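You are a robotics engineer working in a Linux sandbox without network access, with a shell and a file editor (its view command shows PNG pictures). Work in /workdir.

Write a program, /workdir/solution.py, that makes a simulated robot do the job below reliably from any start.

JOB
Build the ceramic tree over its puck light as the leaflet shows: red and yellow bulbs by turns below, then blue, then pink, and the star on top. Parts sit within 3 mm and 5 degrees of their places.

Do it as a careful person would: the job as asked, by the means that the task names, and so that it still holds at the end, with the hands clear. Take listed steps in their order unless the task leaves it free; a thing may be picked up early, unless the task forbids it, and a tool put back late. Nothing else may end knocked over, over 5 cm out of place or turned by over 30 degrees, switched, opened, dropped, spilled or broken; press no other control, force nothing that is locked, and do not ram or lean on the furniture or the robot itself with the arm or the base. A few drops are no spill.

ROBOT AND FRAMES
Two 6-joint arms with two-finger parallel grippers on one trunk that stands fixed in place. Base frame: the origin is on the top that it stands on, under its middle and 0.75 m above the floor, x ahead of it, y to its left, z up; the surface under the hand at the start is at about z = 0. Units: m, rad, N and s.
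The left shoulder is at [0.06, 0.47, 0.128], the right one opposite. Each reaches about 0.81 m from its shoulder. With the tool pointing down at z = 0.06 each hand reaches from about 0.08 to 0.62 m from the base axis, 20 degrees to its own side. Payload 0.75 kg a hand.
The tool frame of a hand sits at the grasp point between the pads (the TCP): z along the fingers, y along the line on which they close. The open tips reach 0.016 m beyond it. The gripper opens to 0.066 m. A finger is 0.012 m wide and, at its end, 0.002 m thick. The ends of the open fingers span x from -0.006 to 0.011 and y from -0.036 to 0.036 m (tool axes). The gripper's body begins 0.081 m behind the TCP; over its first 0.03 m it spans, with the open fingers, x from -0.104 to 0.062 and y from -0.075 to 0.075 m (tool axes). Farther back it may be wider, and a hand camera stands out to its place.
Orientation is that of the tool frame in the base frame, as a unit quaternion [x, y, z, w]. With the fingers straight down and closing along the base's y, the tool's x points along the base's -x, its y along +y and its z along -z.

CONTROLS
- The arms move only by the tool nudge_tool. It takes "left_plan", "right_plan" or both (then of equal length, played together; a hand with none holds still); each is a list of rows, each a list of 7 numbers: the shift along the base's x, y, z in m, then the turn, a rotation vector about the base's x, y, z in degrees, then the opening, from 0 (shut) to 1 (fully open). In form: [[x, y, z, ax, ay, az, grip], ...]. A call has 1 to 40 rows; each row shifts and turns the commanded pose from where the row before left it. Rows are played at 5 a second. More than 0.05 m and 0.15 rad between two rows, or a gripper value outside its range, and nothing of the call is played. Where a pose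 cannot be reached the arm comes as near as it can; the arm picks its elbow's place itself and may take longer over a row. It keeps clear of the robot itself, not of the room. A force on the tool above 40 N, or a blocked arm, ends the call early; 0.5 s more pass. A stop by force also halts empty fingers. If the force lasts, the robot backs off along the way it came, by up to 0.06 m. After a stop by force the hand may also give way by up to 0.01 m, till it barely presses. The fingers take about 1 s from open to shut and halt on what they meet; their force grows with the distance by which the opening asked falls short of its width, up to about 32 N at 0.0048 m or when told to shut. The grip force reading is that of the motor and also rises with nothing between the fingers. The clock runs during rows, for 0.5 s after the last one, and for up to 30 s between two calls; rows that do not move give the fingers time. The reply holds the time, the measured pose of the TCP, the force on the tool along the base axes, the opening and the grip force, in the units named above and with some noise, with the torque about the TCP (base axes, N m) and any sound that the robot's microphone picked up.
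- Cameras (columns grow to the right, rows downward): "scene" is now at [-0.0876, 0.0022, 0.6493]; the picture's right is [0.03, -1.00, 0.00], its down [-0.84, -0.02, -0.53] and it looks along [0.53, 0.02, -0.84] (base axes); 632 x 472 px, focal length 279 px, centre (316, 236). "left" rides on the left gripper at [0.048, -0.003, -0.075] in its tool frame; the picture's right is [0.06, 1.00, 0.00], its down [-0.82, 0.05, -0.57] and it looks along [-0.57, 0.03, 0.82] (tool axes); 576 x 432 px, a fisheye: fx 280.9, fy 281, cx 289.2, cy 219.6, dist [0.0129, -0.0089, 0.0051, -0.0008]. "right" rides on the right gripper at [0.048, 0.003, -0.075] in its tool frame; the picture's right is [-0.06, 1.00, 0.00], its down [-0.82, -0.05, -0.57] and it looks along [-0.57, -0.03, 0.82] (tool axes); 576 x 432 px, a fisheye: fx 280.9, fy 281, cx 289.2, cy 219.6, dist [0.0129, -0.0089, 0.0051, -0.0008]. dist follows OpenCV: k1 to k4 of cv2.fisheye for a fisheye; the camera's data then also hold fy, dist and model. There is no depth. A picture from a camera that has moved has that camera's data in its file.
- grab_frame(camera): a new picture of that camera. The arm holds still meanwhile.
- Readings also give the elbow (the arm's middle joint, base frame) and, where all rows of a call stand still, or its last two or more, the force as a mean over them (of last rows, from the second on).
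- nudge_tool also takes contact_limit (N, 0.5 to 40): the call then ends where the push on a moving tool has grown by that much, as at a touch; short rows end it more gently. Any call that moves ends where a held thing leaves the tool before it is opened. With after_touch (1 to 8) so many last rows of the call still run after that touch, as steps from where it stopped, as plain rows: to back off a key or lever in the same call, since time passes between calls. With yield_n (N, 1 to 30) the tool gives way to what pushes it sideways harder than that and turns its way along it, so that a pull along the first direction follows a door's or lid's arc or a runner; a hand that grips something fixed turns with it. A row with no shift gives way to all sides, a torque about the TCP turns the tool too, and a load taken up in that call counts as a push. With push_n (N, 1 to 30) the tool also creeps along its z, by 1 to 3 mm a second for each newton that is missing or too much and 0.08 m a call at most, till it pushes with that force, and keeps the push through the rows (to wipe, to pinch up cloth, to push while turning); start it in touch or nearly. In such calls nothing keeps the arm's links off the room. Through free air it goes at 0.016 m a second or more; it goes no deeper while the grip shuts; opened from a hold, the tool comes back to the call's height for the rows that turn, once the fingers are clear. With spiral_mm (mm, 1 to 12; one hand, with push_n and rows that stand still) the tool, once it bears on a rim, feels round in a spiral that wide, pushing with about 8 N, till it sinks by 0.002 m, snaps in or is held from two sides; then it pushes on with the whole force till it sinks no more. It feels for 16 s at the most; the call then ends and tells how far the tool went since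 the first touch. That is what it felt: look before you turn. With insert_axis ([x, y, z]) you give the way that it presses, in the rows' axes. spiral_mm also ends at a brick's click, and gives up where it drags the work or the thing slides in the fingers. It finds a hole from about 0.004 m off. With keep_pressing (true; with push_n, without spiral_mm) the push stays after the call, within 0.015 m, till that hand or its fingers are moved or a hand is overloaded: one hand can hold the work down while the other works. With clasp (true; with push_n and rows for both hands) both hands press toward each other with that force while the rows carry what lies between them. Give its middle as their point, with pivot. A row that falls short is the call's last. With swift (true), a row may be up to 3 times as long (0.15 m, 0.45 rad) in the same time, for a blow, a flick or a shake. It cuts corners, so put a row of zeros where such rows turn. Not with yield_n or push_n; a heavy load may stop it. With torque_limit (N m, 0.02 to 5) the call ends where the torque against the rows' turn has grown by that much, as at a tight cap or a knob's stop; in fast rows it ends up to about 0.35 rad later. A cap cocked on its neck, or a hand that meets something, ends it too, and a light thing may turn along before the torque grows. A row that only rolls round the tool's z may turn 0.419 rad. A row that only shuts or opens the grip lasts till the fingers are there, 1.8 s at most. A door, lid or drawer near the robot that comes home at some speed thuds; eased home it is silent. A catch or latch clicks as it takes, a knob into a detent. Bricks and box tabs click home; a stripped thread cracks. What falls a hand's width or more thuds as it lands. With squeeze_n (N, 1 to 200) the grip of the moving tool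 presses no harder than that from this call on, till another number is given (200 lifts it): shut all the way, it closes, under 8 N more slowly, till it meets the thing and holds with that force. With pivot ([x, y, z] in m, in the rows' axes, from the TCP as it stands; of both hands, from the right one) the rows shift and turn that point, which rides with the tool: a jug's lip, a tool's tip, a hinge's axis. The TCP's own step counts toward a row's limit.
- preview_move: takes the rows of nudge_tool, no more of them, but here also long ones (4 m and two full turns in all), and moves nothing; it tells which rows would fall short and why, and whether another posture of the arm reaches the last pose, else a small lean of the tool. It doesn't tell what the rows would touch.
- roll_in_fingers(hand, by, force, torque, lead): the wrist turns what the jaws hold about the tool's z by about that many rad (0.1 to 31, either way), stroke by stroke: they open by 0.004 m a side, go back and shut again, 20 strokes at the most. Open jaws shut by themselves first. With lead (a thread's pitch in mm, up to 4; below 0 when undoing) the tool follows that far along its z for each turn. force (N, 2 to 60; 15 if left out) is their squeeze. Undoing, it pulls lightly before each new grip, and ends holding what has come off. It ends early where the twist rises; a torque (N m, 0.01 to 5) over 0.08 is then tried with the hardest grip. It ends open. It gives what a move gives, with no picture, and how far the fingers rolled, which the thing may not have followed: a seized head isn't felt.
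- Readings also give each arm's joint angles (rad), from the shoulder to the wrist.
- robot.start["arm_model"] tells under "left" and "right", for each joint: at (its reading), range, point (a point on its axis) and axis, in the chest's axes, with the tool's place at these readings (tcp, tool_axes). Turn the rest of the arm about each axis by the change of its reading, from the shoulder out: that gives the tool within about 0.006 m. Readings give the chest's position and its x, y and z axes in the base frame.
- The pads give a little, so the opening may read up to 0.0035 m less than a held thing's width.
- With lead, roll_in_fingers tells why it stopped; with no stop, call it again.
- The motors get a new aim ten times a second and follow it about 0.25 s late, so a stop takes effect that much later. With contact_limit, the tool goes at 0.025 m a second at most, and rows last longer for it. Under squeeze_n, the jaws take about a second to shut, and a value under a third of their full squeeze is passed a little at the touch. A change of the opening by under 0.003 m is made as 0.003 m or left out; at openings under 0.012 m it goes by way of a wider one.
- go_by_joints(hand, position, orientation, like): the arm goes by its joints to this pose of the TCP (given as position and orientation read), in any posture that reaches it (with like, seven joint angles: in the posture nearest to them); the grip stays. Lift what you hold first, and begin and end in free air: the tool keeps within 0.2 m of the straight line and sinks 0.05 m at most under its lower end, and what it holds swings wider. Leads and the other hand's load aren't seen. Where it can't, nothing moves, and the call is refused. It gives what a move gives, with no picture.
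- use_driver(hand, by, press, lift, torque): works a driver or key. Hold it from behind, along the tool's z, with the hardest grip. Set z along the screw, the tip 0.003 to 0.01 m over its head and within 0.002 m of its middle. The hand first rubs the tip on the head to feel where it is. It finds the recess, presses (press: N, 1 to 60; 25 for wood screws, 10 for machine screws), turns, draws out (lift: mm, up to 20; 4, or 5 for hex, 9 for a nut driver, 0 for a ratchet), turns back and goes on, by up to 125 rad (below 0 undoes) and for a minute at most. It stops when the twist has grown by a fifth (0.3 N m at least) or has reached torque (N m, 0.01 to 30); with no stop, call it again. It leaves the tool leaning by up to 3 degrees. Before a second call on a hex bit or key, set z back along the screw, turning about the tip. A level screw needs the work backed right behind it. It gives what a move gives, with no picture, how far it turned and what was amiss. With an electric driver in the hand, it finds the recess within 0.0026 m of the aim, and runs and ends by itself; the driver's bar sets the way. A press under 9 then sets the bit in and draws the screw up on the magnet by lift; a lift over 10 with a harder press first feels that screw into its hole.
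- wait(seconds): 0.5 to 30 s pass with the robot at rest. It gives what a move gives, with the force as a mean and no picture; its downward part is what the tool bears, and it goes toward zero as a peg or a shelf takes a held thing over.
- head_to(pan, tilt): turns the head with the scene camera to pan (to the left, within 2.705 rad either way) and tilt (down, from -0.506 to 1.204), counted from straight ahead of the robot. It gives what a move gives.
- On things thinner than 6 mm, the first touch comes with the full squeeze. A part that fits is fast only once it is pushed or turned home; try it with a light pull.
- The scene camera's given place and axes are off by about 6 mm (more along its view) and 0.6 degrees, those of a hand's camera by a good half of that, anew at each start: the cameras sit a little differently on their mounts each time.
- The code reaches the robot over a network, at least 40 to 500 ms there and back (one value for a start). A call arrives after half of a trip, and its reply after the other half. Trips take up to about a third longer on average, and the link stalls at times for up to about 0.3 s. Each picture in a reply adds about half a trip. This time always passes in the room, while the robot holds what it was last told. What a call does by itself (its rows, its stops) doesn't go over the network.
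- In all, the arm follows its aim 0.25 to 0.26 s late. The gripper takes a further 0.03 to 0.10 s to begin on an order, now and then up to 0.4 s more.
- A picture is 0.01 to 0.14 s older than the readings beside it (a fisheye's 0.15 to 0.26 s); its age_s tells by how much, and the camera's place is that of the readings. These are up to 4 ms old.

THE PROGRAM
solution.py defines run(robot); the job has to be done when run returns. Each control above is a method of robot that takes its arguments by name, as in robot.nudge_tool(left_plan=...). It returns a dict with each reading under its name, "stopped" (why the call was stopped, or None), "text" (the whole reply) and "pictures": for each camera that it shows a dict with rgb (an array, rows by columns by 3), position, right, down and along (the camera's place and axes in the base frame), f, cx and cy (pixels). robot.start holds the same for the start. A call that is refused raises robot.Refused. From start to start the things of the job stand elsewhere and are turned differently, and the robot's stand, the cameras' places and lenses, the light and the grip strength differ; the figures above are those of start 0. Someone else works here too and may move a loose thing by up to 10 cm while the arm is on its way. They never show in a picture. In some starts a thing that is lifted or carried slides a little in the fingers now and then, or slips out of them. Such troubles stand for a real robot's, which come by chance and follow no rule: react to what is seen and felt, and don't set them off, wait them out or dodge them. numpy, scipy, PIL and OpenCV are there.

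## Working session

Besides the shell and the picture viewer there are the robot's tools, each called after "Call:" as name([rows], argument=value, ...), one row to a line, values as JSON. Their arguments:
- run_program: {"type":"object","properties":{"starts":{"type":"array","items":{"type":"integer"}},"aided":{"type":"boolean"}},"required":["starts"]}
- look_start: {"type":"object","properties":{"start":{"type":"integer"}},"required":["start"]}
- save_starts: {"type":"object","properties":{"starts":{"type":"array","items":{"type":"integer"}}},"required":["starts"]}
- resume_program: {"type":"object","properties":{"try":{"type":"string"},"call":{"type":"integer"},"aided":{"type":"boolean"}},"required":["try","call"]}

Start 0 reads:
time: 0.0
left_position: [0.3968, 0.4697, 0.2987]
left_orientation: [-0.001, 1.0, 0.001, -0.004]
left_wrist_force: [0.0, -0.1, -0.1]
left_wrist_torque: [0.0, -0.03, -0.03]
left_gripper_width: 0.0661
left_gripper_force: 0.1
left_joint angles: [0.002, -0.044, 0.0, 1.386, -0.002, 1.81, 0.003]
left_elbow: [0.1071, 0.4701, 0.4299]
right_position: [0.364, -0.3589, 0.3033]
right_orientation: [-0.001, 1.0, -0.002, -0.004]
right_wrist_force: [0.7, -0.1, -0.1]
right_wrist_torque: [0.0, -0.01, 0.0]
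right_gripper_width: 0.0661
right_gripper_force: 0.0
right_joint angles: [0.349, -0.084, 0.0, 1.415, 0.0, 1.82, 0.347]
right_elbow: [0.0921, -0.458, 0.4319]
chest position: [-0.0, 0.0, 0.1279]
chest axes: [[1.0, -0.0002, 0.0], [0.0002, 1.0, 0.0], [0.0, 0.0, 1.0]]
head pan, tilt: [0.03, 1.007]
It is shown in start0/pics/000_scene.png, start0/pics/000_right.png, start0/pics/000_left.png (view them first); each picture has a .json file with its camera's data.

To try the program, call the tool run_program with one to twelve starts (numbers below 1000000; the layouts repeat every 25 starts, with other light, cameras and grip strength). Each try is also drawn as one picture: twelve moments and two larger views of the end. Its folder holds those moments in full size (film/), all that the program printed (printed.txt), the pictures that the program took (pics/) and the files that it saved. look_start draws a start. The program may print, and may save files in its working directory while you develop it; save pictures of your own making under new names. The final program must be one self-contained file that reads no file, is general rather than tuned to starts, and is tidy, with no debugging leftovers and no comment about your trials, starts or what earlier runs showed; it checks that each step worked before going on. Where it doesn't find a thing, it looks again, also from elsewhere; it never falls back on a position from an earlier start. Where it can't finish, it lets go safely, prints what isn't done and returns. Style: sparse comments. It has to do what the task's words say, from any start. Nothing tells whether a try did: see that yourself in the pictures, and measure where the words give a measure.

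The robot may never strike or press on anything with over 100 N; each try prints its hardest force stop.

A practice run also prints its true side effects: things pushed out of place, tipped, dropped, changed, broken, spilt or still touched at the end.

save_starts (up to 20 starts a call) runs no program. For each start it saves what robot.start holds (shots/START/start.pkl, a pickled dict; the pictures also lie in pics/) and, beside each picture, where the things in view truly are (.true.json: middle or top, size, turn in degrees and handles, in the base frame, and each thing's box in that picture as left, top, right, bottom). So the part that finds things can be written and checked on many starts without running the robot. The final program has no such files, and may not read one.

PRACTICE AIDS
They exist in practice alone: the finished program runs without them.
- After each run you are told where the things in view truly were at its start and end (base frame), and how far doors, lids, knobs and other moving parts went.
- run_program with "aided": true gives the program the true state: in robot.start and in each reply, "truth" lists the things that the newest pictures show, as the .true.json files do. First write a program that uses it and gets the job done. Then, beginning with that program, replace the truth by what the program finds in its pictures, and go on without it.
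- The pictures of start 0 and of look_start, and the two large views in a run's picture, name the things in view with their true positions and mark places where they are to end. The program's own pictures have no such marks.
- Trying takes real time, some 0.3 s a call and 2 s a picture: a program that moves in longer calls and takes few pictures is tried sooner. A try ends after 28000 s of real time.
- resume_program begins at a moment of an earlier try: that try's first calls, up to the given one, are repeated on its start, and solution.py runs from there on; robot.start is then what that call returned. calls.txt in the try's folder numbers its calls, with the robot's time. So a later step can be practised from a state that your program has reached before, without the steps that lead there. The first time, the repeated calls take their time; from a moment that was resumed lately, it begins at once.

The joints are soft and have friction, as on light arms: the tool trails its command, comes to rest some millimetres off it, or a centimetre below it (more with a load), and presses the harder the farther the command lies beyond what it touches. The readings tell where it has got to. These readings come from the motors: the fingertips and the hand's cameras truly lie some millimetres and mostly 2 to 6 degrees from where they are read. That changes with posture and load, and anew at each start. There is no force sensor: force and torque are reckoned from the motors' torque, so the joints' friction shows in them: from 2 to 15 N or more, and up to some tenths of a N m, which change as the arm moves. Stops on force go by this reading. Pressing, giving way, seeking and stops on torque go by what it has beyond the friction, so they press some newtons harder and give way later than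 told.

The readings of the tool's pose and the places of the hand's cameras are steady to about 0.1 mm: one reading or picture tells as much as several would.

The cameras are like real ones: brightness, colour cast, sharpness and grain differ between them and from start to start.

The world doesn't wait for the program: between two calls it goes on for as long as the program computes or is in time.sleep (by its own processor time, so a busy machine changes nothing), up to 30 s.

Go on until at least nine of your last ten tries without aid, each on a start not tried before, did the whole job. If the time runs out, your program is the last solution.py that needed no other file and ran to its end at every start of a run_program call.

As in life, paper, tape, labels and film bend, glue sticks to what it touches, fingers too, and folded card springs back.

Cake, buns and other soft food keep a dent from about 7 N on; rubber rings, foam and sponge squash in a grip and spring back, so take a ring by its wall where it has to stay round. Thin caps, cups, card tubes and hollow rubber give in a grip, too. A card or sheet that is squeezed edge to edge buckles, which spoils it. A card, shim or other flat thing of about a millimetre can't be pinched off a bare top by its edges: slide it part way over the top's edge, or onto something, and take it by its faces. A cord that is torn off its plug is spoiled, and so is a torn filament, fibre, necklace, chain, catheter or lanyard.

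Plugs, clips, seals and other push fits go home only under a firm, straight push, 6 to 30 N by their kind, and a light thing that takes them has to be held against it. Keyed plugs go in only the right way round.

```bash
cd /workdir; ls -laR . | head -50; cat start0/pics/*.json; nproc; free -g; python3 -c "import cv2, scipy, numpy, sys; print(cv2.__version__, scipy.__version__, numpy.__version__, sys.version)"
```

```text
.:
total 16
drwxr-xr-x  4 agent agent 4096 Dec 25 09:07 .
drwxr-xr-x 22 root  root  4096 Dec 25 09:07 ..
drwxr-xr-x  2 agent agent 4096 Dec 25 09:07 pics
drwxr-xr-x  3 agent agent 4096 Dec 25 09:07 start0

./pics:
total 8
drwxr-xr-x 2 agent agent 4096 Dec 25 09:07 .
drwxr-xr-x 4 agent agent 4096 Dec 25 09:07 ..

./start0:
total 12
drwxr-xr-x 3 agent agent 4096 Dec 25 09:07 .
drwxr-xr-x 4 agent agent 4096 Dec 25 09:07 ..
drwxr-xr-x 2 agent agent 4096 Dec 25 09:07 pics

./start0/pics:
total 1120
drwxr-xr-x 2 agent agent   4096 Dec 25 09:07 .
drwxr-xr-x 3 agent agent   4096 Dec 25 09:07 ..
-rw-r--r-- 1 agent agent    272 Jan  1  1970 000_left.json
-rw-r--r-- 1 agent agent 352531 Jan  1  1970 000_left.png
-rw-r--r-- 1 agent agent    277 Jan  1  1970 000_right.json
-rw-r--r-- 1 agent agent 321036 Jan  1  1970 000_right.png
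-rw-r--r-- 1 agent agent    198 Jan  1  1970 000_scene.json
-rw-r--r-- 1 agent agent 446188 Jan  1  1970 000_scene.png
{"position": [0.3496, 0.4665, 0.3731], "right": [-0.0613, 0.9981, 0.0037], "down": [0.8214, 0.0483, 0.5682], "along": [0.567, 0.0379, -0.8228], "f": 280.9, "cx": 289.2, "cy": 219.6, "fy": 281.0, "dist": [0.0129, -0.0089, 0.0051, -0.0008], "model": "fisheye", "age_s": 0.2}{"position": [0.3174, -0.3564, 0.3771], "right": [0.0585, 0.9983, -0.0018], "down": [0.8214, -0.047, 0.5684], "along": [0.5673, -0.0346, -0.8228], "f": 280.9, "cx": 289.2, "cy": 219.6, "fy": 281.0, "dist": [0.0129, -0.0089, 0.0051, -0.0008], "model": "fisheye", "age_s": 0.203}{"position": [-0.0876, 0.0022, 0.6493], "right": [0.0293, -0.9996, 0.0], "down": [-0.8446, -0.0248, -0.5348], "along": [0.5345, 0.0157, -0.845], "f": 278.7, "cx": 316.0, "cy": 236.0, "age_s": 0.036}2
               total        used        free      shared  buff/cache   available
Mem:               3           0           3           0           0           3
Swap:              0           0           0
4.12.0 1.16.1 2.3.5 3.13.15 (main, Aug  5 2026, 12:25:43) [GCC 15.3.0]
```

View /workdir/start0/pics/000_scene.png

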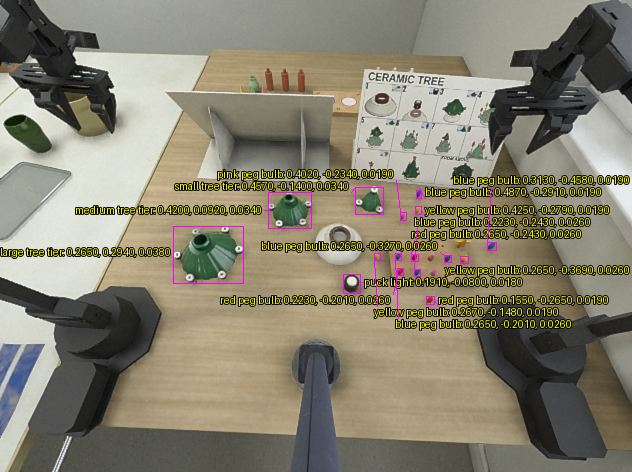

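View /workdir/start0/pics/000_right.png

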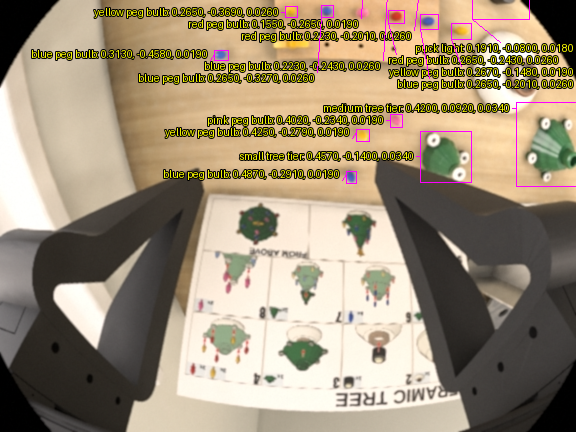

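View /workdir/start0/pics/000_left.png

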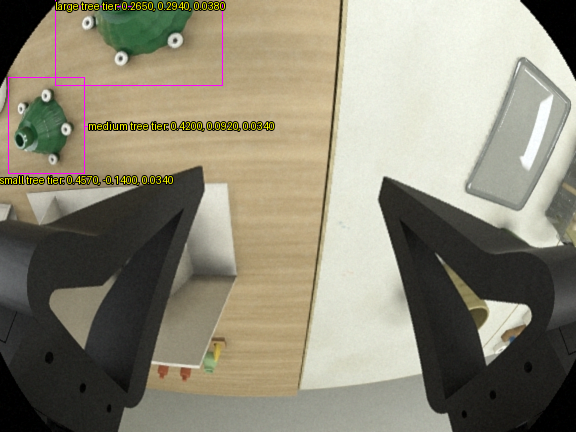

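Call:
save_starts(starts=[0,1,2,3,4,5,6,7,8,9,10,11,12,13,14,15,16,17,18,19])

```text
shots/0: start.pkl, pics/000_scene.true.json, pics/000_right.true.json, pics/000_left.true.json
shots/1: start.pkl, pics/000_scene.true.json, pics/000_right.true.json, pics/000_left.true.json
shots/2: start.pkl, pics/000_scene.true.json, pics/000_right.true.json, pics/000_left.true.json
shots/3: start.pkl, pics/000_scene.true.json, pics/000_right.true.json, pics/000_left.true.json
shots/4: start.pkl, pics/000_scene.true.json, pics/000_right.true.json, pics/000_left.true.json
shots/5: start.pkl, pics/000_scene.true.json, pics/000_right.true.json, pics/000_left.true.json
shots/6: start.pkl, pics/000_scene.true.json, pics/000_right.true.json, pics/000_left.true.json
shots/7: start.pkl, pics/000_scene.true.json, pics/000_right.true.json, pics/000_left.true.json
shots/8: start.pkl, pics/000_scene.true.json, pics/000_right.true.json, pics/000_left.true.json
shots/9: start.pkl, pics/000_scene.true.json, pics/000_right.true.json, pics/000_left.true.json
shots/10: start.pkl, pics/000_scene.true.json, pics/000_right.true.json, pics/000_left.true.json
shots/11: start.pkl, pics/000_scene.true.json, pics/000_right.true.json, pics/000_left.true.json
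shots/12: start.pkl, pics/000_scene.true.json, pics/000_right.true.json, pics/000_left.true.json
shots/13: start.pkl, pics/000_scene.true.json, pics/000_right.true.json, pics/000_left.true.json
shots/14: start.pkl, pics/000_scene.true.json, pics/000_right.true.json, pics/000_left.true.json
shots/15: start.pkl, pics/000_scene.true.json, pics/000_right.true.json, pics/000_left.true.json
shots/16: start.pkl, pics/000_scene.true.json, pics/000_right.true.json, pics/000_left.true.json
shots/17: start.pkl, pics/000_scene.true.json, pics/000_right.true.json, pics/000_left.true.json
shots/18: start.pkl, pics/000_scene.true.json, pics/000_right.true.json, pics/000_left.true.json
shots/19: start.pkl, pics/000_scene.true.json, pics/000_right.true.json, pics/000_left.true.json
```

Call:
look_start(start=1)

```text
time: 0.0
left_position: [0.2894, 0.0219, 0.2208]
left_orientation: [0.001, 1.0, 0.006, -0.003]
left_wrist_force: [-0.3, 0.1, -0.7]
left_wrist_torque: [-0.01, 0.01, 0.01]
left_gripper_width: 0.066
left_gripper_force: 0.2
left_joint angles: [1.098, 0.586, 0.0, 0.728, 0.0, 1.84, 1.094]
left_elbow: [0.1578, 0.278, 0.345]
right_position: [0.3282, -0.2996, 0.2917]
right_orientation: [-0.001, 1.0, -0.002, -0.003]
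right_wrist_force: [0.3, -0.6, 0.2]
right_wrist_torque: [-0.01, -0.03, -0.01]
right_gripper_width: 0.066
right_gripper_force: 0.1
right_joint angles: [0.565, -0.112, 0.0, 1.485, 0.002, 1.777, 0.564]
right_elbow: [0.082, -0.456, 0.4329]
chest position: [-0.0, 0.0, 0.128]
chest axes: [[1.0, -0.0002, 0.0], [0.0002, 1.0, 0.0], [0.0, 0.0, 1.0]]
head pan, tilt: [-0.059, 1.04]
pictures: runs/002_start1/pics/000_scene.png, runs/002_start1/pics/000_right.png, runs/002_start1/pics/000_left.png
```

```bash
cd /workdir; ls -R shots/0 runs; cat shots/0/pics/000_scene.true.json; python3 -c "
import pickle
d=pickle.load(open('shots/0/start.pkl','rb'))
for k,v in d.items():
    if k=='pictures':
        for c,p in v.items(): print(c,{a:(b if a!='rgb' else b.shape) for a,b in p.items()})
    else: print(k,v)
"
```

```text
runs:
002_start1

runs/002_start1:
pics

runs/002_start1/pics:
000_left.json
000_left.png
000_right.json
000_right.png
000_scene.json
000_scene.png

shots/0:
pics
start.pkl

shots/0/pics:
000_left.json
000_left.png
000_left.true.json
000_right.json
000_right.png
000_right.true.json
000_scene.json
000_scene.png
000_scene.true.json
{"time_s": 0.0, "things": [{"name": "puck light", "centre": [0.191, -0.08, 0.018], "size": [0.037, 0.037, 0.036], "yaw": 66.0, "tilt": 0, "foot_top_z": [0.0, 0.036], "box": [343, 274, 360, 293]}, {"name": "large tree tier", "centre": [0.265, 0.294, 0.038], "size": [0.157, 0.179, 0.075], "yaw": -111.0, "tilt": 0, "foot_top_z": [0.0, 0.075], "box": [173, 226, 243, 283]}, {"name": "red peg bulb", "centre": [0.155, -0.265, 0.019], "size": [0.013, 0.013, 0.037], "yaw": -27.0, "tilt": 0, "foot_top_z": [0.0, 0.037], "box": [426, 296, 434, 304]}, {"name": "yellow peg bulb", "centre": [0.265, -0.369, 0.026], "size": [0.013, 0.013, 0.037], "yaw": -90.0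, "tilt": 0, "foot_top_z": [0.007, 0.044], "box": [460, 256, 468, 263]}, {"name": "red peg bulb", "centre": [0.223, -0.201, 0.026], "size": [0.013, 0.013, 0.037], "yaw": -90.0, "tilt": 0, "foot_top_z": [0.007, 0.044], "box": [397, 268, 403, 275]}, {"name": "yellow peg bulb", "centre": [0.425, -0.279, 0.019], "size": [0.013, 0.013, 0.037], "yaw": 86.0, "tilt": 0, "foot_top_z": [0.0, 0.037], "box": [415, 206, 421, 214]}, {"name": "red peg bulb", "centre": [0.265, -0.243, 0.026], "size": [0.013, 0.013, 0.037], "yaw": -90.0, "tilt": 0, "foot_top_z": [0.007, 0.044], "box": [411, 254, 418, 261]}, {"name": "yellow peg bulb", "centre": [0.267, -0.148, 0.019], "size": [0.013, 0.013, 0.037], "yaw": 176.0, "tilt": 0, "foot_top_z": [0.0, 0.037], "box": [374, 253, 380, 260]}, {"name": "medium tree tier", "centre": [0.42, 0.092, 0.034], "size": [0.127, 0.122, 0.067], "yaw": -82.0, "tilt": 0, "foot_top_z": [0.0, 0.067], "box": [268, 192, 311, 228]}, {"name": "blue peg bulb", "centre": [0.223, -0.243, 0.026], "size": [0.013, 0.013, 0.037], "yaw": -90.0, "tilt": 0, "foot_top_z": [0.007, 0.044], "box": [414, 269, 420, 276]}, {"name": "blue peg bulb", "centre": [0.265, -0.327, 0.026], "size": [0.013, 0.013, 0.037], "yaw": -90.0, "tilt": 0, "foot_top_z": [0.007, 0.044], "box": [444, 255, 451, 262]}, {"name": "blue peg bulb", "centre": [0.487, -0.291, 0.019], "size": [0.013, 0.013, 0.037], "yaw": -43.0, "tilt": 0, "foot_top_z": [0.0, 0.037], "box": [416, 190, 421, 198]}, {"name": "blue peg bulb", "centre": [0.265, -0.201, 0.026], "size": [0.013, 0.013, 0.037], "yaw": -90.0, "tilt": 0, "foot_top_z": [0.007, 0.044], "box": [395, 253, 401, 260]}, {"name": "blue peg bulb", "centre": [0.313, -0.458, 0.019], "size": [0.013, 0.013, 0.037], "yaw": 1.0, "tilt": 0, "foot_top_z": [0.0, 0.037], "box": [487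, 242, 496, 250]}, {"name": "small tree tier", "centre": [0.457, -0.14, 0.034], "size": [0.083, 0.078, 0.068], "yaw": 8.0, "tilt": 0, "foot_top_z": [0.0, 0.068], "box": [355, 187, 383, 214]}, {"name": "pink peg bulb", "centre": [0.402, -0.234, 0.019], "size": [0.013, 0.013, 0.037], "yaw": 164.0, "tilt": 0, "foot_top_z": [0.0, 0.037], "box": [400, 212, 406, 220]}]}stopped None
text time: 0.0
left_position: [0.3968, 0.4697, 0.2987]
left_orientation: [-0.001, 1.0, 0.001, -0.004]
left_wrist_force: [0.0, -0.1, -0.1]
left_wrist_torque: [0.0, -0.03, -0.03]
left_gripper_width: 0.0661
left_gripper_force: 0.1
left_joint angles: [0.002, -0.044, 0.0, 1.386, -0.002, 1.81, 0.003]
left_elbow: [0.1071, 0.4701, 0.4299]
right_position: [0.364, -0.3589, 0.3033]
right_orientation: [-0.001, 1.0, -0.002, -0.004]
right_wrist_force: [0.7, -0.1, -0.1]
right_wrist_torque: [0.0, -0.01, 0.0]
right_gripper_width: 0.0661
right_gripper_force: 0.0
right_joint angles: [0.349, -0.084, 0.0, 1.415, 0.0, 1.82, 0.347]
right_elbow: [0.0921, -0.458, 0.4319]
chest position: [-0.0, 0.0, 0.1279]
chest axes: [[1.0, -0.0002, 0.0], [0.0002, 1.0, 0.0], [0.0, 0.0, 1.0]]
head pan, tilt: [0.03, 1.007]
time 0.0
left_position [0.3968, 0.4697, 0.2987]
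left_orientation [-0.001, 1.0, 0.001, -0.004]
left_wrist_force [0.0, -0.1, -0.1]
left_wrist_torque [0.0, -0.03, -0.03]
left_gripper_width 0.0661
left_gripper_force 0.1
left_joint angles [0.002, -0.044, 0.0, 1.386, -0.002, 1.81, 0.003]
left_elbow [0.1071, 0.4701, 0.4299]
right_position [0.364, -0.3589, 0.3033]
right_orientation [-0.001, 1.0, -0.002, -0.004]
right_wrist_force [0.7, -0.1, -0.1]
right_wrist_torque [0.0, -0.01, 0.0]
right_gripper_width 0.0661
right_gripper_force 0.0
right_joint angles [0.349, -0.084, 0.0, 1.415, 0.0, 1.82, 0.347]
right_elbow [0.0921, -0.458, 0.4319]
chest position [-0.0, 0.0, 0.1279]
chest axes [[1.0, -0.0002, 0.0], [0.0002, 1.0, 0.0], [0.0, 0.0, 1.0]]
head pan, tilt [0.03, 1.007]
scene {'position': array([-0.0876,  0.0022,  0.6493]), 'right': array([ 0.0293, -0.9996,  0.    ]), 'down': array([-0.8446, -0.0248, -0.5348]), 'along': array([ 0.5345,  0.0157, -0.845 ]), 'f': 278.7, 'cx': 316.0, 'cy': 236.0, 'age_s': 0.036, 'rgb': (472, 632, 3)}
right {'position': array([ 0.3174, -0.3564,  0.3771]), 'right': array([ 0.0585,  0.9983, -0.0018]), 'down': array([ 0.8214, -0.047 ,  0.5684]), 'along': array([ 0.5673, -0.0346, -0.8228]), 'f': 280.9, 'cx': 289.2, 'cy': 219.6, 'fy': 281.0, 'dist': array([ 0.0129, -0.0089,  0.0051, -0.0008]), 'model': 'fisheye', 'age_s': 0.203, 'rgb': (432, 576, 3)}
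left {'position': array([0.3496, 0.4665, 0.3731]), 'right': array([-0.0613,  0.9981,  0.0037]), 'down': array([0.8214, 0.0483, 0.5682]), 'along': array([ 0.567 ,  0.0379, -0.8228]), 'f': 280.9, 'cx': 289.2, 'cy': 219.6, 'fy': 281.0, 'dist': array([ 0.0129, -0.0089,  0.0051, -0.0008]), 'model': 'fisheye', 'age_s': 0.2, 'rgb': (432, 576, 3)}
arm_model {'left': {'at': [0.00157, -0.04328, 0.0, 1.38492, -0.00157, 1.80956, 0.00262], 'range': [[-3.05433, 3.05433], [-1.81514, 1.22173], [0.0, 0.0], [0.03491, 3.10669], [-3.05433, 3.05433], [-1.8326, 2.19911], [-3.05433, 3.05433]], 'point': [[0.06, 0.47, -0.048], [0.06, 0.47, 0.0], [0.06, 0.47, 0.0], [0.1065, 0.4699, 0.3023], [0.3013, 0.4696, 0.3478], [0.3986, 0.4695, 0.3705], [0.3976, 0.4696, 0.2657]], 'axis': [[0.0, 0.0, -1.0], [0.0015, 1.0, 0.0], [0.0, 0.0, 0.0], [0.0015, 1.0, 0.0], [-0.9739, 0.0015, -0.2272], [0.0012, 1.0, 0.0016], [0.0096, -0.0016, 1.0]], 'slides': [False, False, False, False, False, False, False], 'tcp': [0.3968, 0.4698, 0.1708], 'tool_axes': [[-1.0, -0.0023, 0.0088], [-0.0023, 1.0, 0.0016], [-0.0088, 0.0016, -1.0]]}, 'right': {'at': [0.34994, -0.08378, 0.0, 1.41529, 0.00052, 1.82003, 0.34697], 'range': [[-3.05433, 3.05433], [-1.81514, 1.22173], [0.0, 0.0], [0.03491, 3.10669], [-3.05433, 3.05433], [-1.8326, 2.19911], [-3.05433, 3.05433]], 'point': [[0.06, -0.47, -0.048], [0.06, -0.47, 0.0], [0.06, -0.47, 0.0], [0.0922, -0.4583, 0.304], [0.2747, -0.3917, 0.3514], [0.366, -0.3584, 0.375], [0.365, -0.3587, 0.2703]], 'axis': [[0.0, 0.0, 1.0], [-0.3428, 0.9394, 0.0], [0.0, 0.0, 0.0], [-0.3428, 0.9394, 0.0], [0.9127, 0.333, 0.2369], [-0.3429, 0.9394, 0.0005], [-0.0096, -0.003, -1.0]], 'slides': [False, False, False, False, False, False, False], 'tcp': [0.3641, -0.359, 0.1753], 'tool_axes': [[-1.0, -0.0021, 0.0088],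 [-0.0021, 1.0, -0.003], [-0.0088, -0.003, -1.0]]}}
```

View /workdir/runs/002_start1/pics/000_scene.png

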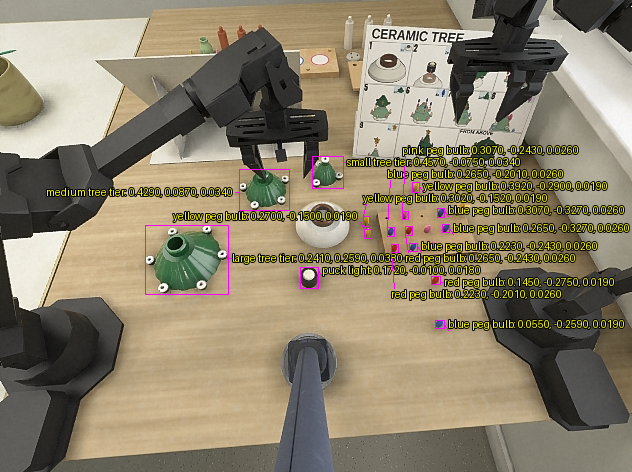

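```bash
cd /workdir; mkdir -p v; cat > zoom.py <<'E'
import sys,cv2
# zoom.py in out x0 y0 x1 y1 scale
a=sys.argv
im=cv2.imread(a[1]); x0,y0,x1,y1=map(int,a[3:7]); s=float(a[7])
cv2.imwrite(a[2],cv2.resize(im[y0:y1,x0:x1],None,fx=s,fy=s,interpolation=cv2.INTER_CUBIC))
E
python3 zoom.py shots/0/pics/000_scene.png v/a.png 150 50 520 320 4; python3 zoom.py shots/0/pics/000_right.png v/b.png 150 0 480 432 3
python3 - <<'E'
import cv2,numpy as np
ims=[cv2.imread(f'/workdir/shots/{i}/pics/000_scene.png') for i in range(2,8)]
cv2.imwrite('/workdir/v/c.png',np.vstack([np.hstack(ims[:3]),np.hstack(ims[3:])]))
E
```

```text
(no output)
```

View /workdir/v/a.png

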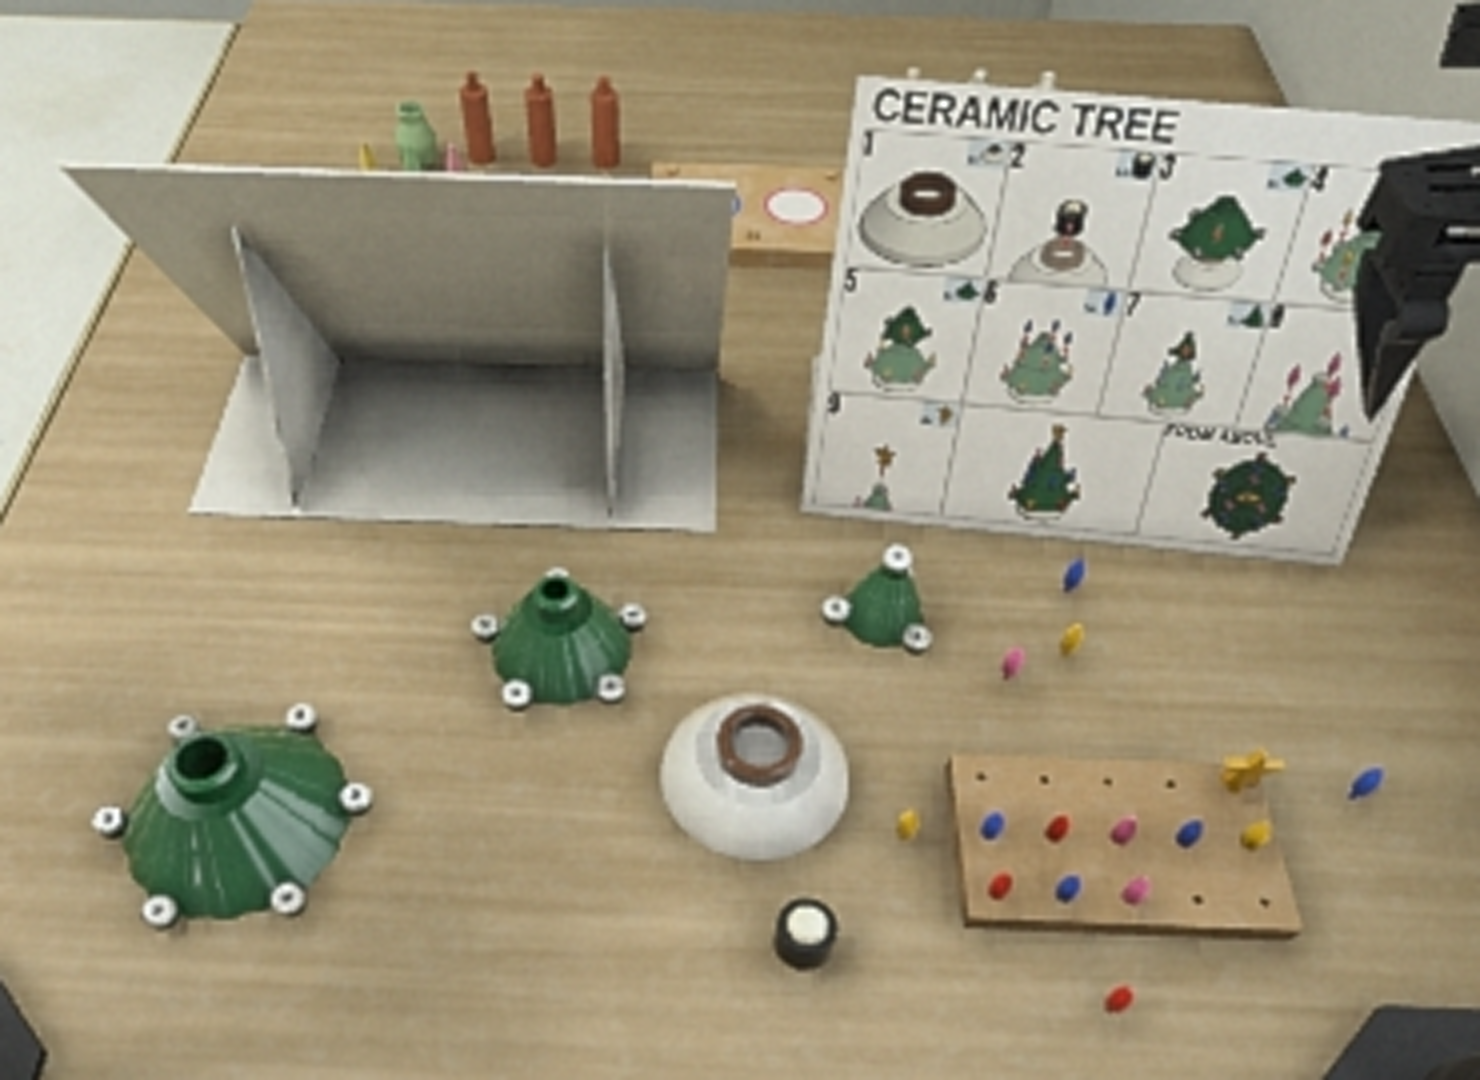

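View /workdir/v/b.png

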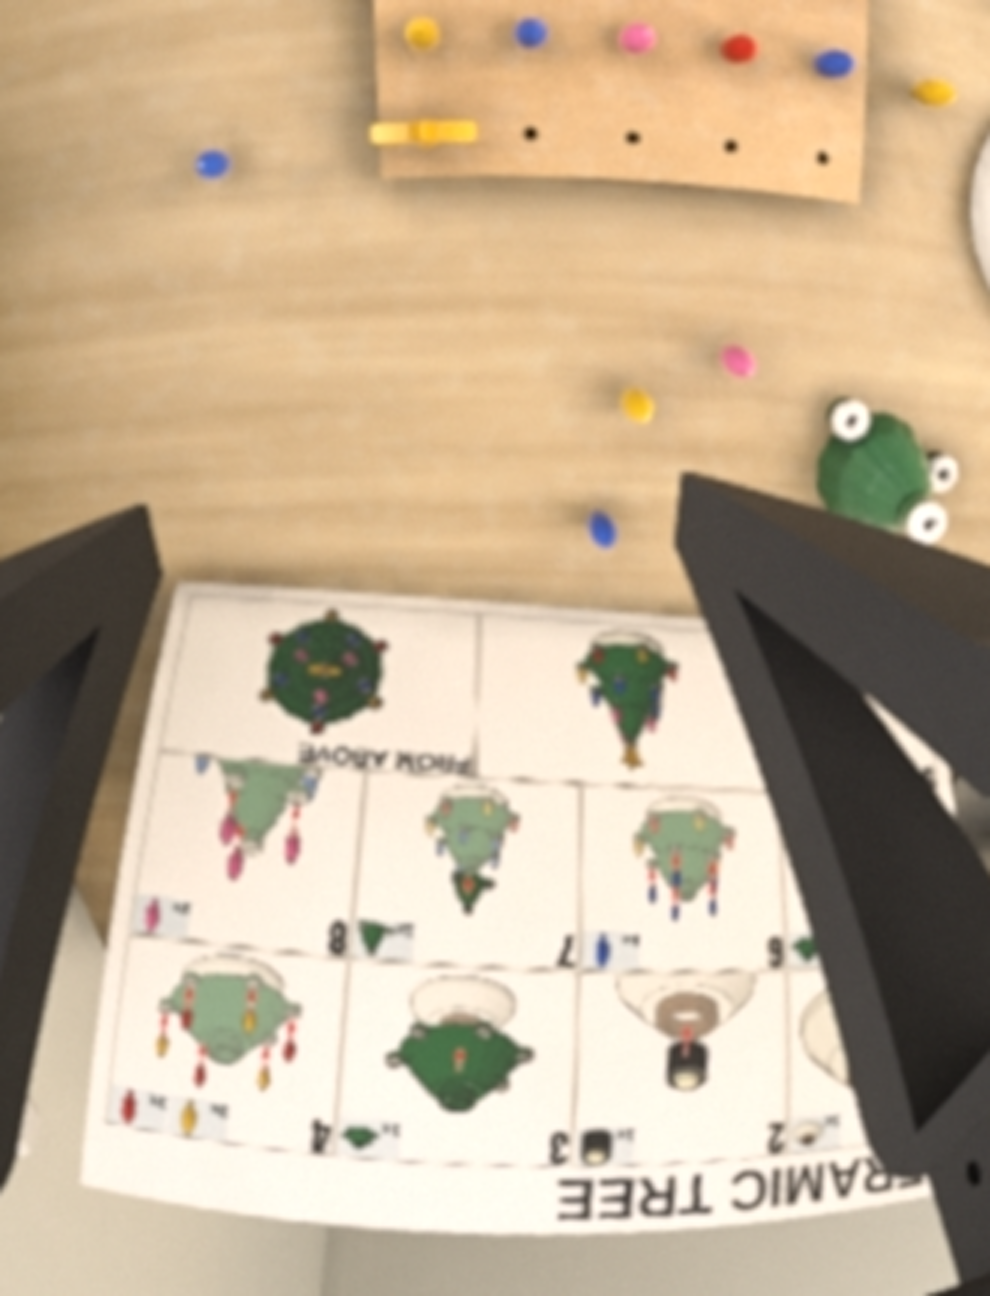

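View /workdir/v/c.png

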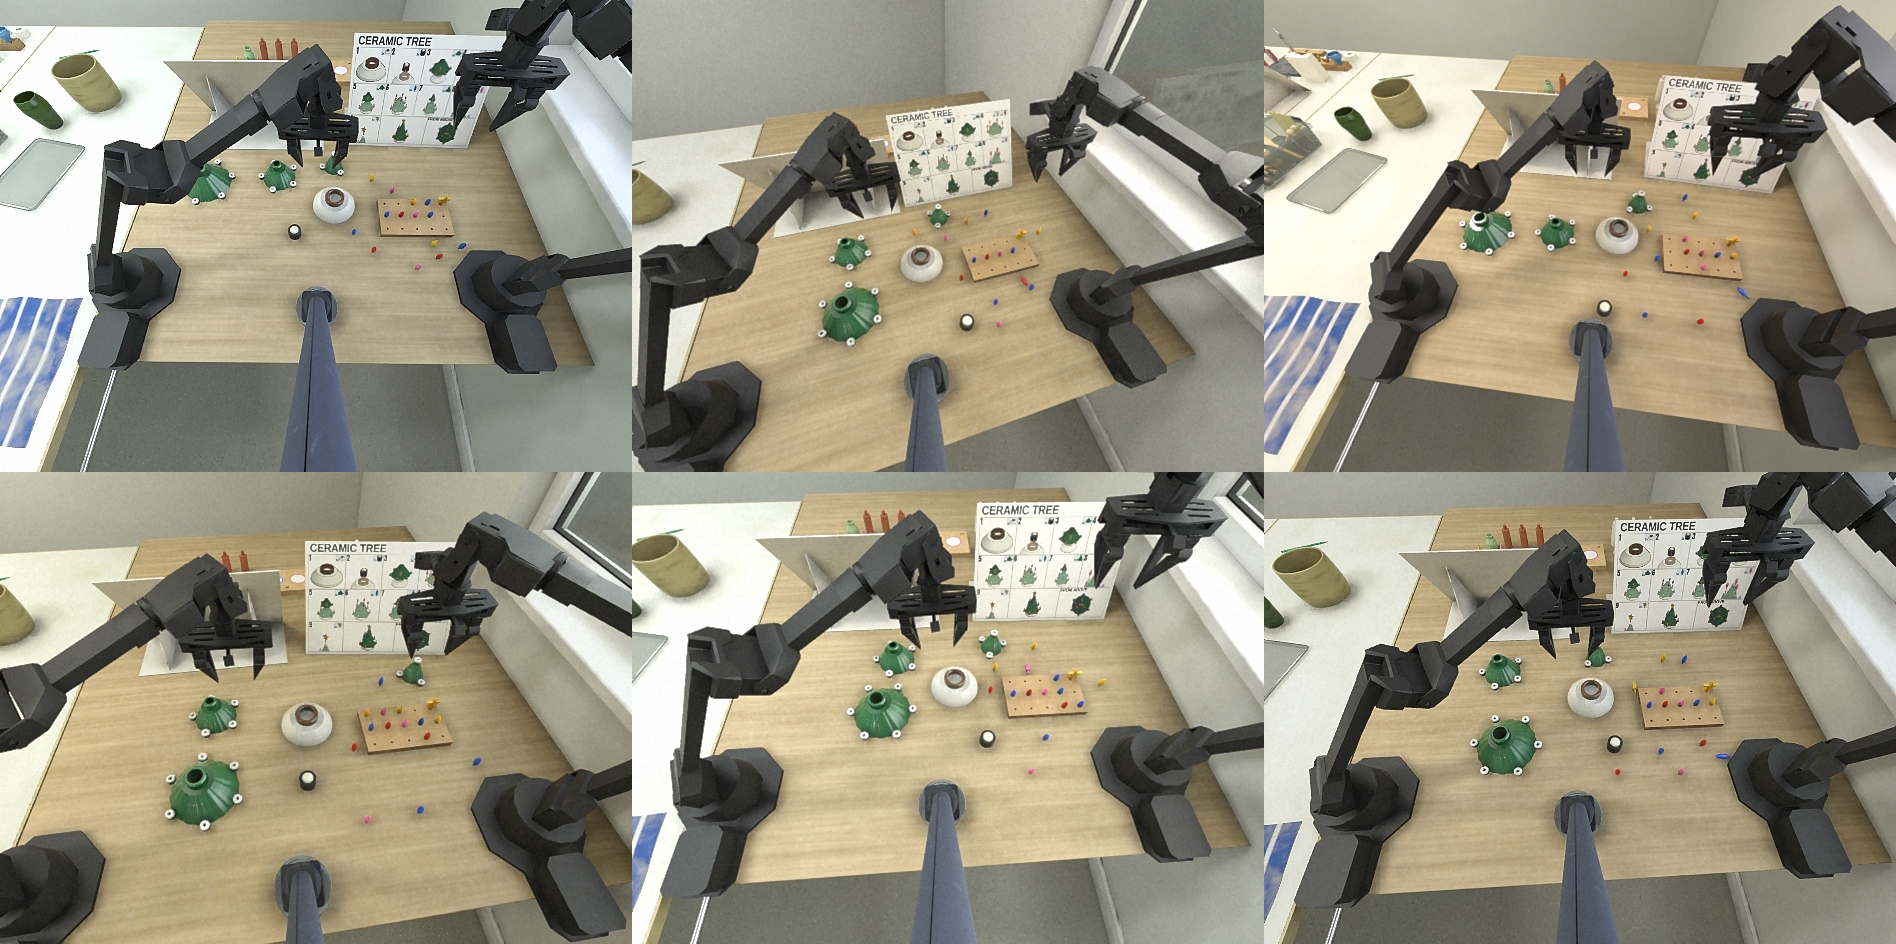

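Call:
save_starts(starts=[20,21,22,23,24,25,26,27,28,29])

```text
shots/20: start.pkl, pics/000_scene.true.json, pics/000_right.true.json, pics/000_left.true.json
shots/21: start.pkl, pics/000_scene.true.json, pics/000_right.true.json, pics/000_left.true.json
shots/22: start.pkl, pics/000_scene.true.json, pics/000_right.true.json, pics/000_left.true.json
shots/23: start.pkl, pics/000_scene.true.json, pics/000_right.true.json, pics/000_left.true.json
shots/24: start.pkl, pics/000_scene.true.json, pics/000_right.true.json, pics/000_left.true.json
shots/25: start.pkl, pics/000_scene.true.json, pics/000_right.true.json, pics/000_left.true.json
shots/26: start.pkl, pics/000_scene.true.json, pics/000_right.true.json, pics/000_left.true.json
shots/27: start.pkl, pics/000_scene.true.json, pics/000_right.true.json, pics/000_left.true.json
shots/28: start.pkl, pics/000_scene.true.json, pics/000_right.true.json, pics/000_left.true.json
shots/29: start.pkl, pics/000_scene.true.json, pics/000_right.true.json, pics/000_left.true.json
```

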